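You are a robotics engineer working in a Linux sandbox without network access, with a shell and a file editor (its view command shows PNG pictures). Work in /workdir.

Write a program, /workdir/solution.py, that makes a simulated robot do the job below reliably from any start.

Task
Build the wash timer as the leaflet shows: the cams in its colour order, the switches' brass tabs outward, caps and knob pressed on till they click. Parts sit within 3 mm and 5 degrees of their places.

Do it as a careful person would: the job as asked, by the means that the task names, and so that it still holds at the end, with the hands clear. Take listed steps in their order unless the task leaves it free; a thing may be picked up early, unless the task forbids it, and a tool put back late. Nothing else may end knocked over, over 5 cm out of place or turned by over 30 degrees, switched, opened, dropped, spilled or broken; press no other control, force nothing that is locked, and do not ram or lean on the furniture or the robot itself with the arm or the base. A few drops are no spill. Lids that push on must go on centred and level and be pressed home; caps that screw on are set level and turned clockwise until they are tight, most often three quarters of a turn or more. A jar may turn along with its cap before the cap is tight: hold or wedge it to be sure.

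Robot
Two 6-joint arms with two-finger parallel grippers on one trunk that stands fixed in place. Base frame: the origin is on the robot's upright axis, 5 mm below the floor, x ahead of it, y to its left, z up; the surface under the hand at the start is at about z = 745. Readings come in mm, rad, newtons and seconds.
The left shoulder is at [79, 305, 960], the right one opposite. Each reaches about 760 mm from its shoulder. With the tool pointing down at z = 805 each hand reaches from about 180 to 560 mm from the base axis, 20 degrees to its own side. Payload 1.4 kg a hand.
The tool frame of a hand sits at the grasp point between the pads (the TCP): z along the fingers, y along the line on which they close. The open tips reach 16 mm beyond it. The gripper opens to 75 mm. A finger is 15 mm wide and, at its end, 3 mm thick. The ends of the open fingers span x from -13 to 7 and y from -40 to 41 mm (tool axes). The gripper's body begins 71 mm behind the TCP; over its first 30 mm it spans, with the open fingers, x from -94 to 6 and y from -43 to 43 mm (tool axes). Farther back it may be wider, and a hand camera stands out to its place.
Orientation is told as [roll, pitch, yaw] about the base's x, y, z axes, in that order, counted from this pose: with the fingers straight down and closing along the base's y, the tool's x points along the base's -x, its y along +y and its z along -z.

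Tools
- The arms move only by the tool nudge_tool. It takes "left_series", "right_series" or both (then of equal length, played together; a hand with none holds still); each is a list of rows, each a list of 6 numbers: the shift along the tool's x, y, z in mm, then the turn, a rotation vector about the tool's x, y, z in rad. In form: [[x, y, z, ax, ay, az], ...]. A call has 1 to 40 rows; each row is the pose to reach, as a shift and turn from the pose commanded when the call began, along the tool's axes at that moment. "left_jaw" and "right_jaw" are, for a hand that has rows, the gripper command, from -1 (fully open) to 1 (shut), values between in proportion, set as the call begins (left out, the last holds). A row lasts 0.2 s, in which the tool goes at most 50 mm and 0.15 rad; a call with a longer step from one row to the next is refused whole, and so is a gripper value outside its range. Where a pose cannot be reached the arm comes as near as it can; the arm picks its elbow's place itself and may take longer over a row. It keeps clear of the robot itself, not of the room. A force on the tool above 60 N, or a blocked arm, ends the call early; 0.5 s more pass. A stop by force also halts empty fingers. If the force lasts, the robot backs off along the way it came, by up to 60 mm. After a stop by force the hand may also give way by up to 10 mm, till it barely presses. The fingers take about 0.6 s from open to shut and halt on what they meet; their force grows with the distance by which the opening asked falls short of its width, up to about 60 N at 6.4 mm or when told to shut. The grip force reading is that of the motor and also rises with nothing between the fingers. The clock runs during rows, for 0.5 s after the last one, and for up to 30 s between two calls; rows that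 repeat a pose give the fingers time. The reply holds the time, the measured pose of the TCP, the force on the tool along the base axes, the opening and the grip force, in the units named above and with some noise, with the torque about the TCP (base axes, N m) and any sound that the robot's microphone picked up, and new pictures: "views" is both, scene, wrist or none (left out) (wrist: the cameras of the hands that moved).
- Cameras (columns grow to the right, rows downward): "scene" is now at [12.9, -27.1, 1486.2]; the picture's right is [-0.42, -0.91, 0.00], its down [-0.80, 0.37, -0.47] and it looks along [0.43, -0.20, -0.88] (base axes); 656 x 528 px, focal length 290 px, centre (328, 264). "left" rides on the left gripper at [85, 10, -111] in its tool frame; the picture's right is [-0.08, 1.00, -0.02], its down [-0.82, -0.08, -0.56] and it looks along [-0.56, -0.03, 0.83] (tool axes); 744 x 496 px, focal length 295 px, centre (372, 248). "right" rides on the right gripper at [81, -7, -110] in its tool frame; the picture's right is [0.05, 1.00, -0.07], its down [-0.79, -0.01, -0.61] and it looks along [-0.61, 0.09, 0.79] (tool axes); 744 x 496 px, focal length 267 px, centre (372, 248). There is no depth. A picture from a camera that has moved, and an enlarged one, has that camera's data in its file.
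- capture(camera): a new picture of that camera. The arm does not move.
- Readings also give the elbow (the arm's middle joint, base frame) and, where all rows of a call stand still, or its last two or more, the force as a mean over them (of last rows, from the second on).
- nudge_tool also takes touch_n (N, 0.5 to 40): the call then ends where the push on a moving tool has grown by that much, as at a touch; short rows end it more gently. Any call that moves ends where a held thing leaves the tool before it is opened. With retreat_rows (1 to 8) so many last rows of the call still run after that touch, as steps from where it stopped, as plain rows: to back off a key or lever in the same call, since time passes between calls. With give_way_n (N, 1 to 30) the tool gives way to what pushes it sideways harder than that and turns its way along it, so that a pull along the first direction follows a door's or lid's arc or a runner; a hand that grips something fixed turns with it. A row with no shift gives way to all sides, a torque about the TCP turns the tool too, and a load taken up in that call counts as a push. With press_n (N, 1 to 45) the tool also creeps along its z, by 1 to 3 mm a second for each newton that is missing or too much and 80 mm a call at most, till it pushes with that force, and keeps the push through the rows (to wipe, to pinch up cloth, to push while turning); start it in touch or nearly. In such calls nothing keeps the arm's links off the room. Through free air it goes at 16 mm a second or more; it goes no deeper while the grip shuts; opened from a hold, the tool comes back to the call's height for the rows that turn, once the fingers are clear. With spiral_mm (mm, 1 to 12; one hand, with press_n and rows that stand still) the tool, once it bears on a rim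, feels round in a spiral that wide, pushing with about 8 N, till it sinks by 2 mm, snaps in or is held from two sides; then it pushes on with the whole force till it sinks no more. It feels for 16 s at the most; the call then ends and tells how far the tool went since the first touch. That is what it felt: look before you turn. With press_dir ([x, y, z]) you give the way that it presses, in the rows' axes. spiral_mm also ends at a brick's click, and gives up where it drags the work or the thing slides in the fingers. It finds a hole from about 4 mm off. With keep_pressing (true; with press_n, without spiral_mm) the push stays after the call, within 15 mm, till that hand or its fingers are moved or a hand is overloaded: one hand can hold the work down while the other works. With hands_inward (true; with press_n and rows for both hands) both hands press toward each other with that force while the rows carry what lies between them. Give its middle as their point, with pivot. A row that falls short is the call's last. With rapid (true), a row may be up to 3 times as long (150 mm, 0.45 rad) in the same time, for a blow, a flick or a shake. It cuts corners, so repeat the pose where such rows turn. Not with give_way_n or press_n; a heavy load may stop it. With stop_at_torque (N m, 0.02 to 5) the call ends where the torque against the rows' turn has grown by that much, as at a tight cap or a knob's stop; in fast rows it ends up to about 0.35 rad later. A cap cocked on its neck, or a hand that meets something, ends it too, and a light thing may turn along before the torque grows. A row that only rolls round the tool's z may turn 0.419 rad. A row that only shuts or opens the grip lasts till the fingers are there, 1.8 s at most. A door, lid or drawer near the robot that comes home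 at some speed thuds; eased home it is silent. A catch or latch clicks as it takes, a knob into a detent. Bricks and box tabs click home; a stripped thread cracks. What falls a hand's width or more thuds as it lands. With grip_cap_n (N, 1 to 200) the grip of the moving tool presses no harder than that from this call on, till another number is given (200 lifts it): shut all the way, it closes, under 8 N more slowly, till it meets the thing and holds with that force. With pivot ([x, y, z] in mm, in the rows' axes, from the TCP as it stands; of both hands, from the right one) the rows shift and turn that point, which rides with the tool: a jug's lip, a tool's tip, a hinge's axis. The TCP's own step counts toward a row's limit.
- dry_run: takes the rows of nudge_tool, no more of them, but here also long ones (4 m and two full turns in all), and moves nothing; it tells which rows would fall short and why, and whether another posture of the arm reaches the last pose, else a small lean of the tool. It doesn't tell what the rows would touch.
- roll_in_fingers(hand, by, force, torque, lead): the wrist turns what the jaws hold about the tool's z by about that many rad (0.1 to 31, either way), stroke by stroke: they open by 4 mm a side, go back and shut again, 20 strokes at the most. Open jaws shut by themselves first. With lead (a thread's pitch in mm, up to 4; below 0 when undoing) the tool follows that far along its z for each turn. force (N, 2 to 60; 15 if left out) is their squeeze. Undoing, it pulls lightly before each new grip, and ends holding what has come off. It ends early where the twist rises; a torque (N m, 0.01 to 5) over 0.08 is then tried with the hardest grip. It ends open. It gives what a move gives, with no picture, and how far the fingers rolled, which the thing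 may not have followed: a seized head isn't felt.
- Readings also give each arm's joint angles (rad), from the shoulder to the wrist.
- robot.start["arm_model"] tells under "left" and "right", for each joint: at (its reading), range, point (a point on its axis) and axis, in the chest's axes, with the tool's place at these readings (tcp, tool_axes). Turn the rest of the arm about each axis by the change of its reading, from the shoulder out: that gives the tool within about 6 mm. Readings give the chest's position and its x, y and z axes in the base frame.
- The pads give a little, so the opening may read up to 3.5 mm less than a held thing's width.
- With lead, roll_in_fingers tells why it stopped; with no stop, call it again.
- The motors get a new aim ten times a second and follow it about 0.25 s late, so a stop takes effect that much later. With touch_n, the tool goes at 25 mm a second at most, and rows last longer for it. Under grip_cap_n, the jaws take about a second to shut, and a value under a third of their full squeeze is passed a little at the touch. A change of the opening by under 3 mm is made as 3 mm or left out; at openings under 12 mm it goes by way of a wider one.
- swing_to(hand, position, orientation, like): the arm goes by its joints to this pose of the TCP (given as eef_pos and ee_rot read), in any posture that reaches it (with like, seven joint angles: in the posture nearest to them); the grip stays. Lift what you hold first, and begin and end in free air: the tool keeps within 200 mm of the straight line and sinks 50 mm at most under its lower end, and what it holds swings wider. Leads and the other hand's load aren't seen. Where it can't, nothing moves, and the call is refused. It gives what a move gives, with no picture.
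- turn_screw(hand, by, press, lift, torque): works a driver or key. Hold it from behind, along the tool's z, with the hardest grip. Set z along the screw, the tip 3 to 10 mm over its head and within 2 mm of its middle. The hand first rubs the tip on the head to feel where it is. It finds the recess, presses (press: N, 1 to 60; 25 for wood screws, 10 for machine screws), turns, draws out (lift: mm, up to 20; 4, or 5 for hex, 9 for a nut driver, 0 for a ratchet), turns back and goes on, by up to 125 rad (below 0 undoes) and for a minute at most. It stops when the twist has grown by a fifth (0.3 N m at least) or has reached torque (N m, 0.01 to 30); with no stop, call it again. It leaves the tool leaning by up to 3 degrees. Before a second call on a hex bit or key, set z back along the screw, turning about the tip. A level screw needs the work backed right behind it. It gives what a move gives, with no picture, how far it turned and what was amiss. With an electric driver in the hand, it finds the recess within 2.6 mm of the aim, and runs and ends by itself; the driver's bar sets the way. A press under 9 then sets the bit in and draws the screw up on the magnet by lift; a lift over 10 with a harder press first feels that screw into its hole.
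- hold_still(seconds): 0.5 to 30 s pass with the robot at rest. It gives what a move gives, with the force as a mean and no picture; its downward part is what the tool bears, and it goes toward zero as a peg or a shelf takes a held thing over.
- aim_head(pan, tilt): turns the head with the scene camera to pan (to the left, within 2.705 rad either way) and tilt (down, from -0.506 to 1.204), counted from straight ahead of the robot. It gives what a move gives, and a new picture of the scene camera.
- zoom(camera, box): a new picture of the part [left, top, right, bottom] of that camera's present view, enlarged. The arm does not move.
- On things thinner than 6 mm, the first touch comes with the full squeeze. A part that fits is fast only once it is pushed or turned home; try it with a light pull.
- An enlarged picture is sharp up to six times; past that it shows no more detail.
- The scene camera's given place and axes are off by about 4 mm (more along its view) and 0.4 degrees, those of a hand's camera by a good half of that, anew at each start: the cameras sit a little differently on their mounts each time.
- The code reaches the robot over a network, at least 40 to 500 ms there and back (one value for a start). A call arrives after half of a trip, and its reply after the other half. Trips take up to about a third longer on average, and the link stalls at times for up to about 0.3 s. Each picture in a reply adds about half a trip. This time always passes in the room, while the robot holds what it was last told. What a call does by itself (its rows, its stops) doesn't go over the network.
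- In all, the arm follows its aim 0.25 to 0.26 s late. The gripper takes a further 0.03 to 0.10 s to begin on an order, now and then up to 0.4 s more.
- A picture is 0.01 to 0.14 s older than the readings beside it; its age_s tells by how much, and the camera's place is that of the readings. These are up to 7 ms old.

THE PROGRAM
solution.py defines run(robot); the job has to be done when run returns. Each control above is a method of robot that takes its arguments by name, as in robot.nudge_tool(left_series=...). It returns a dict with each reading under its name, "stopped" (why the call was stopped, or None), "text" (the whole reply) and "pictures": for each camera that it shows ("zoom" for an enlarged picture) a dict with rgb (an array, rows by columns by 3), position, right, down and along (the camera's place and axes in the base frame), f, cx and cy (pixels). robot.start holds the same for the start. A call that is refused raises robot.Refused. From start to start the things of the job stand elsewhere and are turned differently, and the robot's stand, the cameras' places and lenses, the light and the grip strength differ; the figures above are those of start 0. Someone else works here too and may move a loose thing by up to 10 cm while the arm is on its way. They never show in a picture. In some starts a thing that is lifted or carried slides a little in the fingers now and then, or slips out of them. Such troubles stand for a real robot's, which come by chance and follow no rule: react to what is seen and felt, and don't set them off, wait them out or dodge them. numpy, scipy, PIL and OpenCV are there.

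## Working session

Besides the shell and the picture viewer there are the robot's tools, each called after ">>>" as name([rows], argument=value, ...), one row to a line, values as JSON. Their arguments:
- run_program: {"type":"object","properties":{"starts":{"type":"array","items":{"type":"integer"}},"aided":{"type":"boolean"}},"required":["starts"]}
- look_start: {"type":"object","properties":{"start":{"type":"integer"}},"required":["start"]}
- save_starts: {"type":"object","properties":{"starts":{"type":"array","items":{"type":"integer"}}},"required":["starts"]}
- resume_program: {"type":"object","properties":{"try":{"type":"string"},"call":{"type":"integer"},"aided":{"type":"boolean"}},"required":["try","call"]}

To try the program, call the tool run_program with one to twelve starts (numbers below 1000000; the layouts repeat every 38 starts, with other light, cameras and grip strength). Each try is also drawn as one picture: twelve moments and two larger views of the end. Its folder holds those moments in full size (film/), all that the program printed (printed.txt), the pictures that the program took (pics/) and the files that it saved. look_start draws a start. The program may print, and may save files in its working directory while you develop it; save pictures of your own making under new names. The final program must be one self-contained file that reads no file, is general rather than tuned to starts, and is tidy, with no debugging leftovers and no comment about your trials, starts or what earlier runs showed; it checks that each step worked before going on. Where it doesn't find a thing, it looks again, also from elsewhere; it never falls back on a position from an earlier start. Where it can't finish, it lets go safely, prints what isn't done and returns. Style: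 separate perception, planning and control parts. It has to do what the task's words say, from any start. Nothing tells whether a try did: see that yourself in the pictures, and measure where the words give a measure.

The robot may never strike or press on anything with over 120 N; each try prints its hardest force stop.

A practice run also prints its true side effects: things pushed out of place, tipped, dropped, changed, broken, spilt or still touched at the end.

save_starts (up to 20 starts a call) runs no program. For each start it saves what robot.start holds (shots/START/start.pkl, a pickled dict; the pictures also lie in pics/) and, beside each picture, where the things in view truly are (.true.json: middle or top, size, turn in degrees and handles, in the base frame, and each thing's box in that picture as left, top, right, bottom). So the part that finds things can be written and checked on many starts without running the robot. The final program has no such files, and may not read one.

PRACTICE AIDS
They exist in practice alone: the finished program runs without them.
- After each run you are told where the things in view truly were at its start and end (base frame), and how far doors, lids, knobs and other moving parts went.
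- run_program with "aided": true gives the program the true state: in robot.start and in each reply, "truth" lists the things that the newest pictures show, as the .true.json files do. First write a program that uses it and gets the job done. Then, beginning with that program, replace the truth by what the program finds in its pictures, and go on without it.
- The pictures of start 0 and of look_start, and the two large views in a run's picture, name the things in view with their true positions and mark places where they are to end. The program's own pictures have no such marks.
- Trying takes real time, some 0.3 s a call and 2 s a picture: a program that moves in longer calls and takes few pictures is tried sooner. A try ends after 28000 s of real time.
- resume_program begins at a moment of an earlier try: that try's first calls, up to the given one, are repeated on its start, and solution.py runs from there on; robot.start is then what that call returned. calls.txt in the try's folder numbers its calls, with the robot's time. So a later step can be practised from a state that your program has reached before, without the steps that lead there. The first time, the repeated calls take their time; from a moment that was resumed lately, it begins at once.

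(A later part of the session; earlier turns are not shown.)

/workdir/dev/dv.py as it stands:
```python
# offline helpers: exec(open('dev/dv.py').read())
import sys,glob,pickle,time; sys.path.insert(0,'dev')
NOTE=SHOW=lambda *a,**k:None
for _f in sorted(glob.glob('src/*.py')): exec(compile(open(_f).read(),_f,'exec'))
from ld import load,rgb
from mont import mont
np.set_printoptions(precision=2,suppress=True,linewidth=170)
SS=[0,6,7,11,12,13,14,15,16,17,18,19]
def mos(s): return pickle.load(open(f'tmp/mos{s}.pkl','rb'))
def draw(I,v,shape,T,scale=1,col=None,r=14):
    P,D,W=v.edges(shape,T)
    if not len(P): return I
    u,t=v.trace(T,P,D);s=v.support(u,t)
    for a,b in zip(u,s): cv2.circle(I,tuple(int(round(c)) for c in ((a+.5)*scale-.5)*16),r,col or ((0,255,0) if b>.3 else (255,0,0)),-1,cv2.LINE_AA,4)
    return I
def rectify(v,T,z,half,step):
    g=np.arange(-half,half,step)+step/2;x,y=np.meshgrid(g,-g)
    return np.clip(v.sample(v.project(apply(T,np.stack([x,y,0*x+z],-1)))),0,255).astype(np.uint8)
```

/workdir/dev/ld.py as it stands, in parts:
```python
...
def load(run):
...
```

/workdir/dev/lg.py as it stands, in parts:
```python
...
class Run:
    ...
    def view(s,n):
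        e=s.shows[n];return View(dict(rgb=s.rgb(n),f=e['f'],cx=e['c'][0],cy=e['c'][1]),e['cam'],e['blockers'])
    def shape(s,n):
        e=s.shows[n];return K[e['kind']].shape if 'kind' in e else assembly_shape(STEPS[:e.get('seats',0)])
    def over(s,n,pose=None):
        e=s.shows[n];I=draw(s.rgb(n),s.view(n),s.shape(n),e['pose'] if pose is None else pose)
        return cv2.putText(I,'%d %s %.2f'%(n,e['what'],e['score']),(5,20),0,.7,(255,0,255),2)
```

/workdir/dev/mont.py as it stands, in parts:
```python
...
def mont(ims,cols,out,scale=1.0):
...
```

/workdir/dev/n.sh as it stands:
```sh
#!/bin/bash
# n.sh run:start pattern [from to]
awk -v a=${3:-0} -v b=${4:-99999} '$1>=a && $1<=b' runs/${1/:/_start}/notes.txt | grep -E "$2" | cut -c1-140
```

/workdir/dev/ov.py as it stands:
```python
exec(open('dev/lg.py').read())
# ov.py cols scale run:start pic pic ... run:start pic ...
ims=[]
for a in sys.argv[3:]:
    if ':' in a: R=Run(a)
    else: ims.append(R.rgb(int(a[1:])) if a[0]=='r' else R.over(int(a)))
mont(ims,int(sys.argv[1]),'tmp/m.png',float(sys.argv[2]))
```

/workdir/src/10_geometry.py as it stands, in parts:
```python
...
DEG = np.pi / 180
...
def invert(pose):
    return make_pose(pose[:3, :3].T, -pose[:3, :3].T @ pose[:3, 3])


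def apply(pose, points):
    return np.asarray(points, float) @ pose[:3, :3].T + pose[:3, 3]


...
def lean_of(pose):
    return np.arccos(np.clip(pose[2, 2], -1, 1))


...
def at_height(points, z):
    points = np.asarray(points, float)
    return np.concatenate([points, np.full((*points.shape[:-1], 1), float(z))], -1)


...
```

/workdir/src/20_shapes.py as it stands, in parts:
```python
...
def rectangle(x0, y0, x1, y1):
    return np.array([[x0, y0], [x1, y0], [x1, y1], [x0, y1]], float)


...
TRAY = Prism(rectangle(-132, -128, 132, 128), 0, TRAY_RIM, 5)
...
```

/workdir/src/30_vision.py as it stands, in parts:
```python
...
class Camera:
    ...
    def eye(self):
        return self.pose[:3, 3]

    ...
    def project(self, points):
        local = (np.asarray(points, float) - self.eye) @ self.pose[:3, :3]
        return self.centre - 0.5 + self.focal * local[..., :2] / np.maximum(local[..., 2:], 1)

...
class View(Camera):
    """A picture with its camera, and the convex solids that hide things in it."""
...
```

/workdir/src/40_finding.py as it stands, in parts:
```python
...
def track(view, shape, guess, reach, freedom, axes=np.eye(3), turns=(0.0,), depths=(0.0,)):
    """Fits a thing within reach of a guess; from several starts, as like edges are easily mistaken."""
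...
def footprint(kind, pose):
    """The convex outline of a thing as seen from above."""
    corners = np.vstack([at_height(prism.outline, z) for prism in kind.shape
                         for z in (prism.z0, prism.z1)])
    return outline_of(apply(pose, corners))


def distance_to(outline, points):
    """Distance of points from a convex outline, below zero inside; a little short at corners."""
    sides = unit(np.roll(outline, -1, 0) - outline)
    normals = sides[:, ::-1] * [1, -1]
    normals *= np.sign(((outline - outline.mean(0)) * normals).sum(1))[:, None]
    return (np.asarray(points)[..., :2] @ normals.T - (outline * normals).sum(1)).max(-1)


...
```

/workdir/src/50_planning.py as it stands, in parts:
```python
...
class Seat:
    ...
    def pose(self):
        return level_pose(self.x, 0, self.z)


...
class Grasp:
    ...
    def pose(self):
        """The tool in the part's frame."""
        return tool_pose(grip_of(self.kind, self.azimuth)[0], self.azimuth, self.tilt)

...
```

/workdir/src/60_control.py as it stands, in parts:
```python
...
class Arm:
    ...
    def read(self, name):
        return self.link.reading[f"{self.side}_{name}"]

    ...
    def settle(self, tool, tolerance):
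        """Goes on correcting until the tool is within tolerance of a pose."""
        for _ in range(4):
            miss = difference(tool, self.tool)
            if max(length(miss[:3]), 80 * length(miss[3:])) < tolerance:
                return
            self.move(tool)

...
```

```bash
cd /workdir && dev/n.sh 014:10 '.' 122 150 | grep -v '(gearbox'; cat > tmp/a.py <<'E'
exec(open('dev/lg.py').read())
for r,a,b in (('014:10',136,150),('014:9',733,740)):
    R=Run(r)
    for e in R.L:
        if a<=e['n']<=b and e['tag']=='follow': print(r,e['n'],e['rows'],'before',e['before']/DEG,'miss',(e['goal']-e['after'])/DEG,'lead',e['lead']/DEG)
E
python3 tmp/a.py; dev/n.sh 014:9 'move|seen d' 560 700 | cut -c1-70; python3 dev/ov.py 3 .58 014:9 305 307 308 014:10 r73 r79 r98
```

```text
122   (lying pic 68 score 1.00)
122 seen d=[0.67 -1.55 -2.23 -0.18 0.28 -0.02]
124   (lying pic 69 score 0.86)
124 seen2 d=[0.62 0.70 -0.77 -0.24 0.10 0.05] miss=[3.50 6.35 5.19 -0.53 -0.67 0.39]
129 down miss=[3.52 5.15 -1.14 0.05 -1.06 0.70]
132   (held pic 70 score 0.95)
132 taken w=43.00 d=[-4.72 0.50 2.27 -0.36 0.17 -0.77]
135   (held pic 71 score 0.98)
136 gearbox d=[-3.34 1.02 0.28 -0.04 -0.06 -0.23]
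138 aim miss=[-0.23 5.50 -7.81 -0.29 0.09 0.58] left=[1.36 6.62 0.91 0.58] trim=[-1.09 -1.45 -0.14]
140 aim miss=[-0.12 -1.11 -5.54 -2.28 -0.23 -0.23] left=[0.93 -0.38 0.06 -0.23] trim=[-0.12 0.29 0.14]
142 aim miss=[-1.45 5.16 -0.77 -2.06 -0.55 1.02] left=[-1.18 5.34 0.61 1.02] trim=[-0.45 -1.67 -0.52]
144 aim miss=[-4.51 4.32 -0.06 -3.56 -0.60 0.43] left=[-4.46 4.36 0.20 0.43] trim=[0.26 -1.84 0.19]
146 aim miss=[-4.37 4.01 -0.40 -5.24 -1.54 0.67] left=[-4.21 4.11 0.39 0.67] trim=[0.25 -1.79 -0.09]
148 aim miss=[-4.67 4.74 -0.58 -6.83 -2.34 0.71] left=[-4.41 4.90 0.72 0.71] trim=[0.19 -2.02 -0.04]
150 aim miss=[-5.52 6.70 -0.51 -8.14 -3.16 0.89] left=[-5.14 6.93 1.34 0.89] trim=[0.07 -2.68 0.00]
014:10 137 9 before [34.79 49.58 49.55 60.9  86.96 -8.92] miss [ 0.4   1.01 -2.06  1.22  0.1  -0.2 ] lead [ 1.25  0.99  0.16 -0.25  1.34  1.45]
014:10 139 1 before [35.3  50.34 59.47 50.87 87.88 -8.18] miss [ 0.52 -0.05 -0.69  0.46  0.54  0.06] lead [ 0.33 -0.66 -0.47 -0.26 -0.87 -0.49]
014:10 141 1 before [34.79 50.39 60.15 49.32 85.89 -8.38] miss [ 0.63  0.   -0.97  0.45  0.19 -0.23] lead [ 0.33 -0.66 -0.47 -0.25  1.35  1.39]
014:10 143 1 before [34.16 50.39 61.13 48.75 85.99 -8.01] miss [ 0.69  0.11 -0.63  0.81 -0.21 -0.04] lead [ 0.33 -0.66 -0.47 -0.25 -0.74 -0.47]
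014:10 145 1 before [33.47 50.27 61.76 47.49 84.53 -8.49] miss [ 0.57  0.11 -0.29  0.55  0.28  0.22] lead [ 0.33 -0.66 -0.47  0.65 -0.82  1.32]
014:10 147 1 before [32.9  50.16 62.04 47.21 82.41 -8.52] miss [ 0.8   0.17 -0.4   0.65  0.1  -0.  ] lead [ 0.33 -0.66 -0.47  0.81 -0.76 -0.49]
014:10 149 1 before [32.09 49.98 62.45 46.81 80.52 -8.61] miss [ 0.8   0.   -0.23  0.42 -0.36  0.13] lead [ 0.33 -0.66 -0.47  1.01 -0.76 -0.49]
014:9 733 10 before [ 39.23  69.82  27.95  62.97  82.78 -21.3 ] miss [ 0.13  0.29  0.64  0.76 -0.14  0.06] lead [ 0.63  1.7  -1.17 -0.59  0.76  0.79]
014:9 735 5 before [ 39.49  75.03  26.92  56.33  84.9  -15.  ] miss [-0.09 -0.36 -0.02 -0.29 -0.22 -0.53] lead [-0.66  1.7   0.48  0.81 -0.95 -0.7 ]
014:9 736 3 before [ 39.52  75.89  27.57  57.58  83.21 -20.13] miss [-0.08 -0.35  0.92 -0.42  0.06  0.05] lead [-0.66 -2.47 -0.34 -0.59 -0.95 -0.7 ]
014:9 737 3 before [ 39.52  75.88  26.65  57.7   82.92 -20.7 ] miss [ 0.03 -0.9   0.9  -0.27  0.08  0.07] lead [-0.66  1.7   0.48 -0.59  0.74  0.79]
014:9 738 3 before [ 39.41  76.41  26.65  57.53  82.89 -20.73] miss [ 0.18 -0.46  1.19 -1.33  0.02  0.06] lead [-0.02 -2.47  0.48  0.81  0.74  0.79]
014:9 739 6 before [ 39.23  76.    26.36  58.62  82.95 -20.73] miss [ 0.05  1.27  0.11 -1.7  -0.25  0.05] lead [ 0.63  1.71  0.48 -0.59 -0.1   0.79]
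577 move kind=pillar side=right cost=0.09 tilt=10.00 stop=False
580 seen d=[-1.01 -1.96 0.30 -0.39 -0.10 -0.35]
604 move kind=bridge side=right cost=0.00 drag=[88.0 0.00 8.00]
615 move kind=bridge side=right cost=3.14 tilt=32.00 stop=True
618 seen d=[8.13 3.90 2.86 -0.97 -0.34 1.06]
633 move kind=bridge side=right cost=0.02 tilt=10.00 stop=False
636 seen d=[-1.41 -2.17 -4.69 -0.32 -0.71 0.33]
658 move kind=cap side=right cost=0.27 tilt=0.00 stop=False
661 seen d=[5.89 3.90 2.60 -0.27 0.06 1.85]
690 move kind=cap side=right cost=1.10 tilt=18.00 stop=False
693 seen d=[1.15 -2.98 1.25 -0.64 0.04 1.96]
```

View /workdir/tmp/m.png

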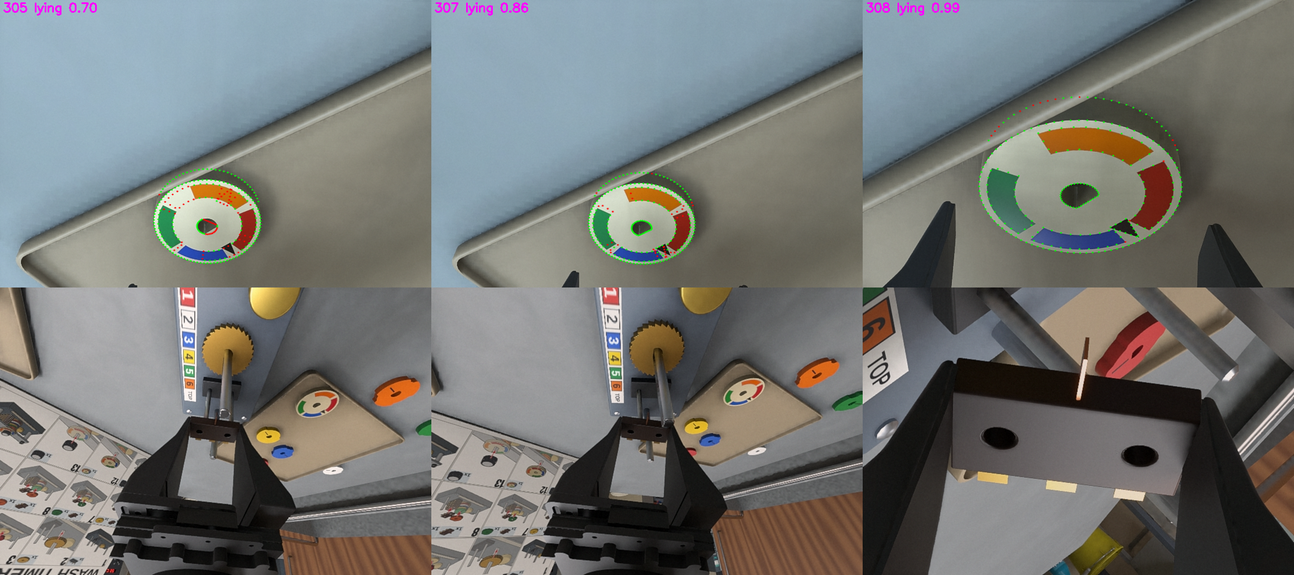

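```bash
cd /workdir
cat > dev/tr.py <<'E'
exec(open('dev/lg.py').read())
# tr.py run:start trayindex(0 right,1 left)
for r,k in zip(sys.argv[1::2],sys.argv[2::2]):
    R=Run(r);o=None
    for e in R.L:
        if e['tag']=='world': tr=sorted(e['trays'],key=lambda t:t[1,3])[int(k)];out=apply(tr,at_height(TRAY.outline,0))[:,:2]
        if e['tag']=='survey': print('  survey',e['n'],e['trays'][int(k)])
        if e['tag']=='move': m=e;o=None
        if e['tag']=='show' and e['what']=='lying' and o is None:
            d=distance_to(out,footprint(K[e['kind']],e['guess']));o=d.min()<40;rim='%.0f..%.0f'%(d.min(),d.max());pic=e['pic']
        if e['tag']=='seen': s=e['d'][:2].round()
        if e['tag']=='down': dn=e['miss'][:3].round()
        if e['tag']=='taken' and o: print(r,m['n'],'p',pic,m['kind'][:6],m['side'][0],'t%.0f'%m['tilt'],'rim',rim,'seen',s,'down',dn,'w %.0f'%e['w'])
        if e['tag']=='trail' and o: print(r,m['n'],'p',pic,m['kind'][:6],'DRAG rim',rim,e['way'][:2].round(),e['d'][[0,1,5]].round())
E
python3 dev/tr.py 014:9 1 014:7 0 014:7 1 014:2 0
```

```text
  survey 17 [463.06 142.01   6.43]
014:9 63 p 38 ratche l t10 rim -86..-36 seen [-3.  2.] down [ 1. -1.  1.] w 49
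014:9 81 p 43 ratche r t0 rim -69..-19 seen [5. 7.] down [ 2.  5. -1.] w 49
014:9 137 p 67 red ca l t10 rim 20..66 seen [-2.  2.] down [-1. -1.  1.] w 43
014:9 155 p 72 red ca r t10 rim 28..74 seen [7. 6.] down [-0.  0.  0.] w 42
014:9 217 p 99 white  l t10 rim 11..57 seen [-4.  3.] down [-0. -1.  1.] w 42
  survey 252 [463.17 145.02   6.43]
014:9 252 p 118 white  r t10 rim 16..62 seen [2. 2.] down [ 1. -0.  1.] w 43
014:9 315 p 145 blue c l t10 rim -96..-50 seen [-3. -1.] down [-0.  0.  0.] w 42
014:9 334 p 150 blue c r t0 rim -69..-24 seen [5. 4.] down [-0.  1.  1.] w 43
014:9 393 p 174 yellow l t10 rim -128..-92 seen [2. 5.] down [-1. -2.  1.] w 42
014:9 411 p 179 yellow r t10 rim 33..76 seen [4. 4.] down [-1.  0. -0.] w 43
014:9 464 p 202 green  r t10 rim 12..57 seen [-0.  5.] down [-0.  0.  1.] w 43
014:9 524 p 228 orange r t10 rim -50..-6 seen [ 4. 11.] down [ 0. -2.  0.] w 43
  survey 756 [462.12 170.78   4.43]
014:9 756 p 322 dial l t10 rim -58..-2 seen [-2.  0.] down [0. 1. 1.] w 55
014:9 775 p 327 dial r t10 rim 18..74 seen [5. 3.] down [-2.  0. -0.] w 55
  survey 850 [464.12 170.78   4.43]
  survey 17 [ 546.67 -372.28   18.65]
014:7 114 p 57 switch r t10 rim -107..-75 seen [-1.  0.] down [0. 0. 1.] w 43
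014:7 184 p 83 switch r t10 rim -126..-83 seen [1. 1.] down [3. 1. 0.] w 43
014:7 251 p 113 switch r t10 rim 21..71 seen [-0. -4.] down [-0. -1.  0.] w 43
014:7 343 p 149 switch r t10 rim -53..-8 seen [ 2. -0.] down [-2.  1.  0.] w 43
014:7 425 p 181 switch r t10 rim -59..-16 seen [ 0. -1.] down [-0.  1.  1.] w 43
014:7 523 p 217 switch r t18 rim -58..-12 seen [ 6. -3.] down [ 1.  1. -1.] w 43
014:7 624 p 254 pillar r t10 rim -33..-17 seen [ 3. -2.] down [-2.  1. -3.] w 15
014:7 652 p 266 pillar r t32 rim -36..-20 seen [ 4. -3.] down [-1.  1. -0.] w 15
014:7 689 p 282 bridge DRAG rim -28..-13 [-50.   0.] [-6. -5. -5.]
014:7 702 p 285 bridge r t18 rim -39..-11 seen [ 6. -3.] down [ 1.  1. -2.] w 34
  survey 756 [ 524.98 -381.8    26.65]
014:7 756 p 315 cap r t10 rim -86..-70 seen [-2. -1.] down [1. 2. 2.] w 15
014:7 792 p 329 cap r t26 rim -90..-74 seen [-2.  1.] down [-1.  2. -1.] w 15
014:7 872 p 357 knob r t26 rim -42..-13 seen [-6.  1.] down [-1.  1. -1.] w 28
  survey 940 [ 522.53 -381.14   26.65]
  survey 17 [491.99 187.59  -2.35]
014:7 63 p 38 ratche l t10 rim -91..-41 seen [-2. -0.] down [-1.  1.  0.] w 49
014:7 83 p 43 ratche r t10 rim 36..86 seen [ 1. 10.] down [-2. -1.  1.] w 47
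014:7 142 p 68 red ca l t10 rim -121..-80 seen [ 2. -2.] down [-2.  0.  0.] w 43
014:7 215 p 97 white  r t18 rim 24..70 seen [2. 4.] down [-2.  0. -1.] w 43
014:7 294 p 131 blue c l t10 rim 39..85 seen [-0.  0.] down [0. 1. 1.] w 43
014:7 313 p 136 blue c r t10 rim 38..84 seen [1. 7.] down [-0.  0. -0.] w 43
014:7 362 p 154 switch r t10 rim 32..82 seen [-3. -4.] down [ 0. -2. -1.] w 43
014:7 395 p 168 yellow r t10 rim -50..-6 seen [11.  5.] down [ 0. -0.  2.] w 43
014:7 443 p 186 switch r t10 rim 30..80 seen [ 0. -3.] down [ 0. -0.  1.] w 43
014:7 476 p 199 green  l t10 rim -77..-31 seen [5. 1.] down [-1. -2.  2.] w 43
014:7 494 p 204 green  r t10 rim 39..85 seen [2. 8.] down [0. 1. 1.] w 43
014:7 579 p 238 orange l t10 rim -67..-25 seen [7. 1.] down [ 2. -2.  1.] w 43
014:7 597 p 243 orange r t10 rim 39..85 seen [ 0. 10.] down [-1. -1.  1.] w 43
  survey 756 [503.95 188.59  -2.35]
014:7 825 p 340 dial l t10 rim 16..72 seen [-1.  2.] down [-0. -0.  1.] w 55
014:7 844 p 345 dial r t10 rim 35..91 seen [1. 7.] down [-1.  1.  1.] w 53
  survey 940 [503.99 189.59  -2.35]
  survey 17 [ 469.51 -397.61   -5.59]
014:2 93 p 52 switch r t10 rim 23..72 seen [ 1. -2.] down [-3.  0.  1.] w 43
  survey 171 [ 470.38 -388.65   -5.59]
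014:2 256 p 126 switch r t10 rim -79..-41 seen [-1. -0.] down [-1.  0.  2.] w 43
014:2 330 p 154 switch r t10 rim -64..-14 seen [-2. -1.] down [0. 0. 2.] w 43
014:2 428 p 191 switch r t10 rim -125..-91 seen [-1. -1.] down [-1. -1.  1.] w 43
014:2 527 p 228 switch r t-24 rim -106..-65 seen [-2. -0.] down [ 2. -0.  2.] w 43
014:2 625 p 264 pillar r t10 rim -67..-51 seen [-1.  1.] down [-0.  1.  0.] w 15
014:2 656 p 278 pillar r t10 rim -60..-44 seen [-0.  0.] down [2. 1. 2.] w 15
014:2 682 p 289 bridge DRAG rim -44..-3 [-8. 29.] [-0. -1. -1.]
014:2 694 p 292 bridge r t10 rim -28..-16 seen [-3.  1.] down [-0. -2.  2.] w 34
014:2 723 p 305 cap r t10 rim -74..-58 seen [-1.  0.] down [-3.  1. -1.] w 15
014:2 750 p 315 cap r t10 rim -20..-4 seen [-2. -3.] down [ 1. -0.  0.] w 15
014:2 808 p 338 knob r t10 rim -93..-64 seen [-3.  1.] down [ 0. -2. -1.] w 28
  survey 857 [ 469.36 -386.11   -6.59]
```

```bash
cd /workdir
cat > tmp/a.py <<'E'
exec(open('dev/lg.py').read())
ims=[]
for s in (1,11):
    p=pickle.load(open(f'shots/{s}/start.pkl','rb'))['pictures']['scene'];v=View(p);I=np.array(p['rgb']).copy()
    for o,z,c in ((rectangle(40,-450,160,450),893,(0,255,0)),):
        cv2.polylines(I,[np.int32(v.project(at_height(o,z)))],True,c,1)
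    ims.append(I)
mont(ims,2,'tmp/m.png',1)
E
python3 tmp/a.py; ls runs/014_start1/film | head -20
```

```text
00_0s.png
01_45s.png
02_84s.png
03_111s.png
04_166s.png
05_239s.png
06_330s.png
07_461s.png
08_638s.png
09_715s.png
10_738s.png
11_755s.png
```

View /workdir/tmp/m.png

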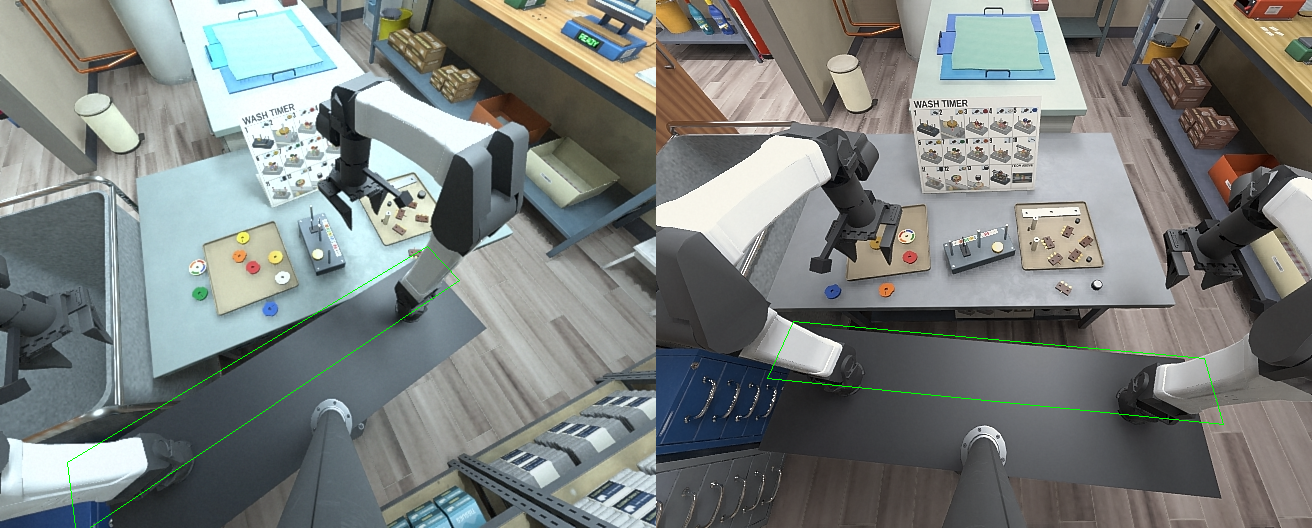

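```bash
cd /workdir && cat > dev/low.py <<'E'
exec(open('dev/lg.py').read())
# low.py run:start... : the weakest fits
out=[]
for r in sys.argv[1:]:
    R=Run(r)
    for w in ('gearbox','seated','lying','held'):
        c=[(e['score'],n) for n,e in R.shows.items() if e['what']==w and (e['score']>.3 or w!='lying')]
        if c: out.append((*min(c),r,R))
out.sort(key=lambda o:o[0]);print([(round(float(s),2),n,r) for s,n,r,R in out[:9]])
mont([R.over(n) for s,n,r,R in out[:9]],3,'tmp/m.png',.6)
E
python3 dev/low.py 014:{1,2,3,6,7,9,10,11,12}; python3 - <<'E'
exec(open('dev/lg.py').read())
for s,px in ((1,[(485,328),(290,335),(170,420)]),(11,[(564,497),(549,361),(300,335),(102,448)])):
    v=View(pickle.load(open(f'shots/{s}/start.pkl','rb'))['pictures']['scene'])
    for u in px:
        d=v.pose[:3,:3]@np.r_[(u-v.centre)/v.focal,1];print(s,v.eye+d*(893-v.eye[2])/d[2])
E
```

```text
[(0.42, 96, '014:9'), (0.57, 322, '014:7'), (0.58, 386, '014:10'), (0.59, 319, '014:12'), (0.59, 219, '014:10'), (0.63, 324, '014:2'), (0.65, 301, '014:2'), (0.66, 288, '014:9'), (0.7, 339, '014:11')]
1 [ -76.62 -413.45  893.  ]
1 [149.48 -17.53 893.  ]
1 [128.11 266.53 893.  ]
11 [ -70.1  -406.78  893.  ]
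11 [ 155.78 -448.88  893.  ]
11 [162.81  80.74 893.  ]
11 [-74.38 413.16 893.  ]
```

View /workdir/tmp/m.png

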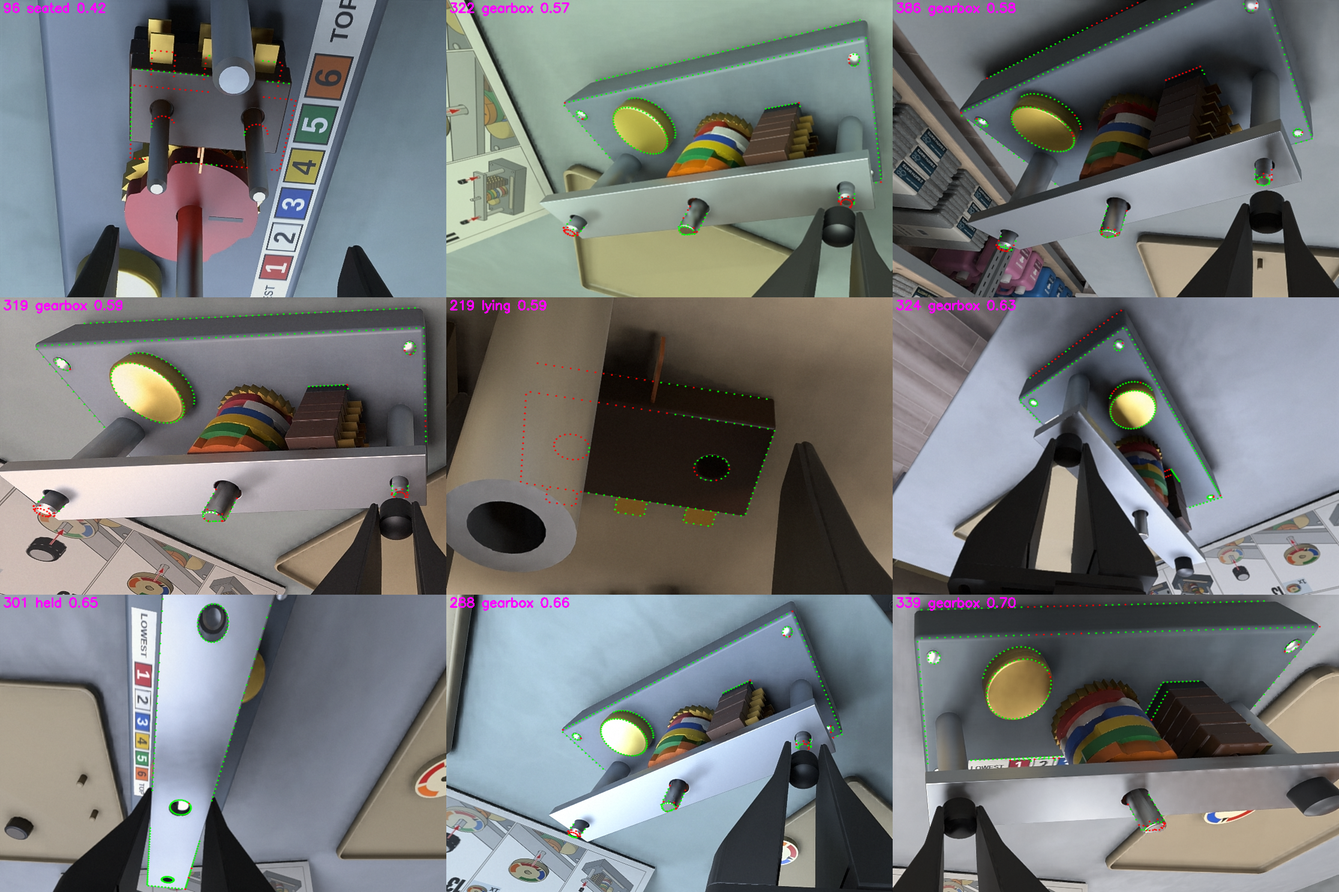

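```bash
cd /workdir
dev/n.sh 014:9 . 209 217; cat > tmp/a.py <<'E'
exec(open('dev/lg.py').read())
for r,n in (('014:7',322),('014:10',386),('014:12',319),('014:2',324),('014:9',288),('014:11',339),('014:9',94)):
    R=Run(r);e=R.shows[n];v=R.view(n);sh=R.shape(n);o=[]
    for t in (.005,.015,.04):
        m=track(v,sh,e['guess'],6,[5,5,5,t,t,.05]);d=invert(e['pose'])@m.pose
        o.append('%.2f tilt %.2f top %s'%(m.score,lean_of(m.pose)/DEG,(apply(d,[88,0,114])-[88,0,114]).round(1)))
    print(r,n,'%.2f tilt %.2f |'%(e['score'],lean_of(e['pose'])/DEG),' | '.join(o))
E
python3 tmp/a.py; cat dev/ba.py dev/ba1.py
```

```text
210   (gearbox pic 94 score 0.88)
212   (seated pic 96 score 0.42)
212 seated kind=switch score=0.42 at=[0.28 0.11 2.86 -0.22 0.07 0.27]
215   (gearbox pic 97 score 0.87)
216   (seated pic 98 score 0.93)
216 seated kind=switch score=0.93 at=[0.14 -0.29 -0.70 -0.11 -0.23 0.15]
217 move kind=white cam side=left cost=2.06 tilt=10.00 stop=True
014:7 322 0.57 tilt 0.21 | 0.57 tilt 0.21 top [-0. -0.  0.] | 0.61 tilt 0.35 top [0.1 0.1 0. ] | 0.61 tilt 0.78 top [-0.  -0.  -1.6]
014:10 386 0.58 tilt 0.27 | 0.58 tilt 0.27 top [ 0. -0. -0.] | 0.58 tilt 0.32 top [0. 0. 0.] | 0.60 tilt 0.64 top [ 0.  -0.2  0.1]
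014:12 319 0.59 tilt 0.31 | 0.59 tilt 0.31 top [ 0. -0.  0.] | 0.59 tilt 0.36 top [-0.  -0.2  0.4] | 0.59 tilt 0.36 top [-0.1 -0.2  0.5]
014:2 324 0.63 tilt 0.15 | 0.63 tilt 0.15 top [-0. -0. -0.] | 0.64 tilt 0.17 top [-0.2  0.2  0.3] | 0.63 tilt 0.26 top [-0.3  0.3  0.4]
014:9 288 0.66 tilt 0.14 | 0.66 tilt 0.14 top [-0.  0. -0.] | 0.68 tilt 0.22 top [0.1 0.1 0.9] | 0.68 tilt 0.27 top [ 0.1 -0.1  1. ]
014:11 339 0.70 tilt 0.28 | 0.70 tilt 0.28 top [-0. -0. -0.] | 0.73 tilt 0.18 top [ 0.2 -0.4 -0.2] | 0.72 tilt 0.24 top [ 0.2 -0.5 -0.2]
014:9 94 0.88 tilt 0.17 | 0.88 tilt 0.17 top [ 0.  0. -0.] | 0.88 tilt 0.23 top [ 0.   0.  -0.1] | 0.88 tilt 0.25 top [ 0.  -0.  -0.2]
# bundle adjustment of a parametric shape over logged pictures
exec(open('dev/lg.py').read())
def bundle(make,P,items,freedom,rounds=5,reach=2.5):
    """make(P,item)->shape ; items: dicts view,pose,guess"""
    names=list(P)
    for it in range(rounds):
        H=np.eye(len(names))*3;g=np.zeros(len(names));sc=[]
        for x in items:
            v=x['view'];sh=make(P,x);m=fit(v,sh,x['pose'],freedom,(3,2,2,2));x['pose']=T=m.pose;sc.append(m.score);x['score']=m.score
            p,d,w=v.edges(sh,T);u,t=v.trace(T,p,d);nr=t[:,::-1]*[1,-1];off,q=v.edges_near(u,t,nr,reach)
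            tr=q/(1+(off/1.0)**2)**2;b=np.arange(len(p)),tr.argmax(1);r=off[b];W=tr[b]*w
            J=[]
            for k in range(6):
                e=np.eye(6)[k]*(1e-2 if k<3 else 1e-4);J.append(((v.project(apply(shifted(turned(T,e[3:],T[:3,3]),e[:3]),p))-u)*nr).sum(1)/e[k])
            from scipy.spatial import cKDTree
            for k in names:
                p2=visible_edges(make({**P,k:P[k]+1e-3},x),apply(invert(T),v.eye))[0];dd,ii=cKDTree(p2).query(p)
                J.append(np.where(dd<.01,((v.project(apply(T,p2[ii]))-u)*nr).sum(1)/1e-3,0))
            J=np.array(J).T;A=J.T@(J*W[:,None]);bb=J.T@(W*r);A[:6,:6]+=np.diag(.1/np.square(freedom));S=np.linalg.solve(A[:6,:6],A[:6,6:])
            H+=A[6:,6:]-A[6:,:6]@S;g+=bb[6:]-S.T@bb[:6]
        st=np.linalg.solve(H,g);P={k:P[k]+1.3*s for k,s in zip(names,st)}
        print('%.3f'%np.mean(sc),' '.join('%s=%.2f'%kv for kv in P.items()) if it in(rounds-1,rounds//2) else '',flush=True)
    return P
exec(open('dev/ba.py').read());exec(open('dev/t7.py').read().split("for r in")[0])
def make(P,x):
    g=type('o',(),P)
    shape=[Prism(rectangle(-g.bx,-g.by,g.bx,g.by),0,DECK-.6,3.8,.2,.1),
      Prism(flatted(g.sr,g.sf),DECK,g.st-1,3.2,.3,.2,1),Prism(flatted(g.sr2,g.sf2),g.st,spacing=1.5),
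      Prism(rectangle(g.p0,-g.py,g.p1,g.py),DECK,g.pz,2.3,1,.5),
      Prism(circle(g.gr,g.gx,g.gy),DECK,g.gz,2.2,0,.5),Prism(circle(g.gr2,g.gx,g.gy),g.gz,spacing=2.2),
      Prism(rectangle(g.l0,g.l1,g.l2,g.l3),g.lz,spacing=3)]
    for s in(-1,1):
        shape+=[Prism(circle(g.pr,s*88),DECK,g.pt-1,3.2,.3,.2,1),Prism(circle(g.pr2,s*88),g.pt,spacing=1.2),
          Prism(circle(g.nr,46,s*13),PLINTH,g.nt-1,3.2,0,0,1),Prism(circle(g.nr2,46,s*13),g.nt,spacing=1),
          Prism(circle(g.cr,s*g.cx,g.cy),g.cz,spacing=2,top=.5),Prism(circle(g.cr,s*g.cx,-g.cy),g.cz,spacing=2,top=.5)]
    shape+=[Prism(rectangle(g.f0+g.fd*k-g.fw,g.f1,g.f0+g.fd*k+g.fw,g.f3),g.lz,spacing=3.3,top=.5) for k in range(6)]
    return shape+x['more']
P=dict(bx=103.8,by=49,sr=4.92,sf=2.97,st=124,sr2=4.2,sf2=2.3,p0=34.2,p1=57.7,py=21.7,pz=45.5,gr=17,gx=-51.6,gy=25.9,gz=50,gr2=16,l0=-75.2,l1=-45.8,l2=75.2,l3=-30.2,lz=38.2,pr=3.92,pt=115.5,pr2=3,nr=2.4,nt=96.5,nr2=1.7,cr=3,cx=95.7,cy=39.9,cz=38.3,f0=-39.05,fd=17.28,fw=7.33,f1=-44,f3=-32)
items=[]
for r in ('010:12','010:13','010:19','009:0','009:7'):
  R=Run(r)
  for n,e in R.shows.items():
    if e['what']=='gearbox' and n%2 or e['what']=='own' and n%3==0:
        v=R.view(n);sh=R.shape(n);m=lock(v,sh,e['pose'],6,[5,5,5,.02,.02,.05])
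        if m.score>.75: items.append(dict(view=v,pose=m.pose,more=sh[len(GEARBOX.shape):],R=R,n=n))
print(len(items))
P=bundle(make,P,items,[5,5,5,.02,.02,.05],8)
ims=[]
for x in items:
    if x['n'] in(41,145) and '12' in x['R'].dir:
        I=cv2.resize(x['R'].rgb(x['n']),None,fx=2,fy=2,interpolation=cv2.INTER_CUBIC);I=draw(I,x['view'],make(P,x),x['pose'],2,r=12);ims.append(np.ascontiguousarray(I[:,600:1120]))
mont(ims,2,'tmp/m.png',1)
```

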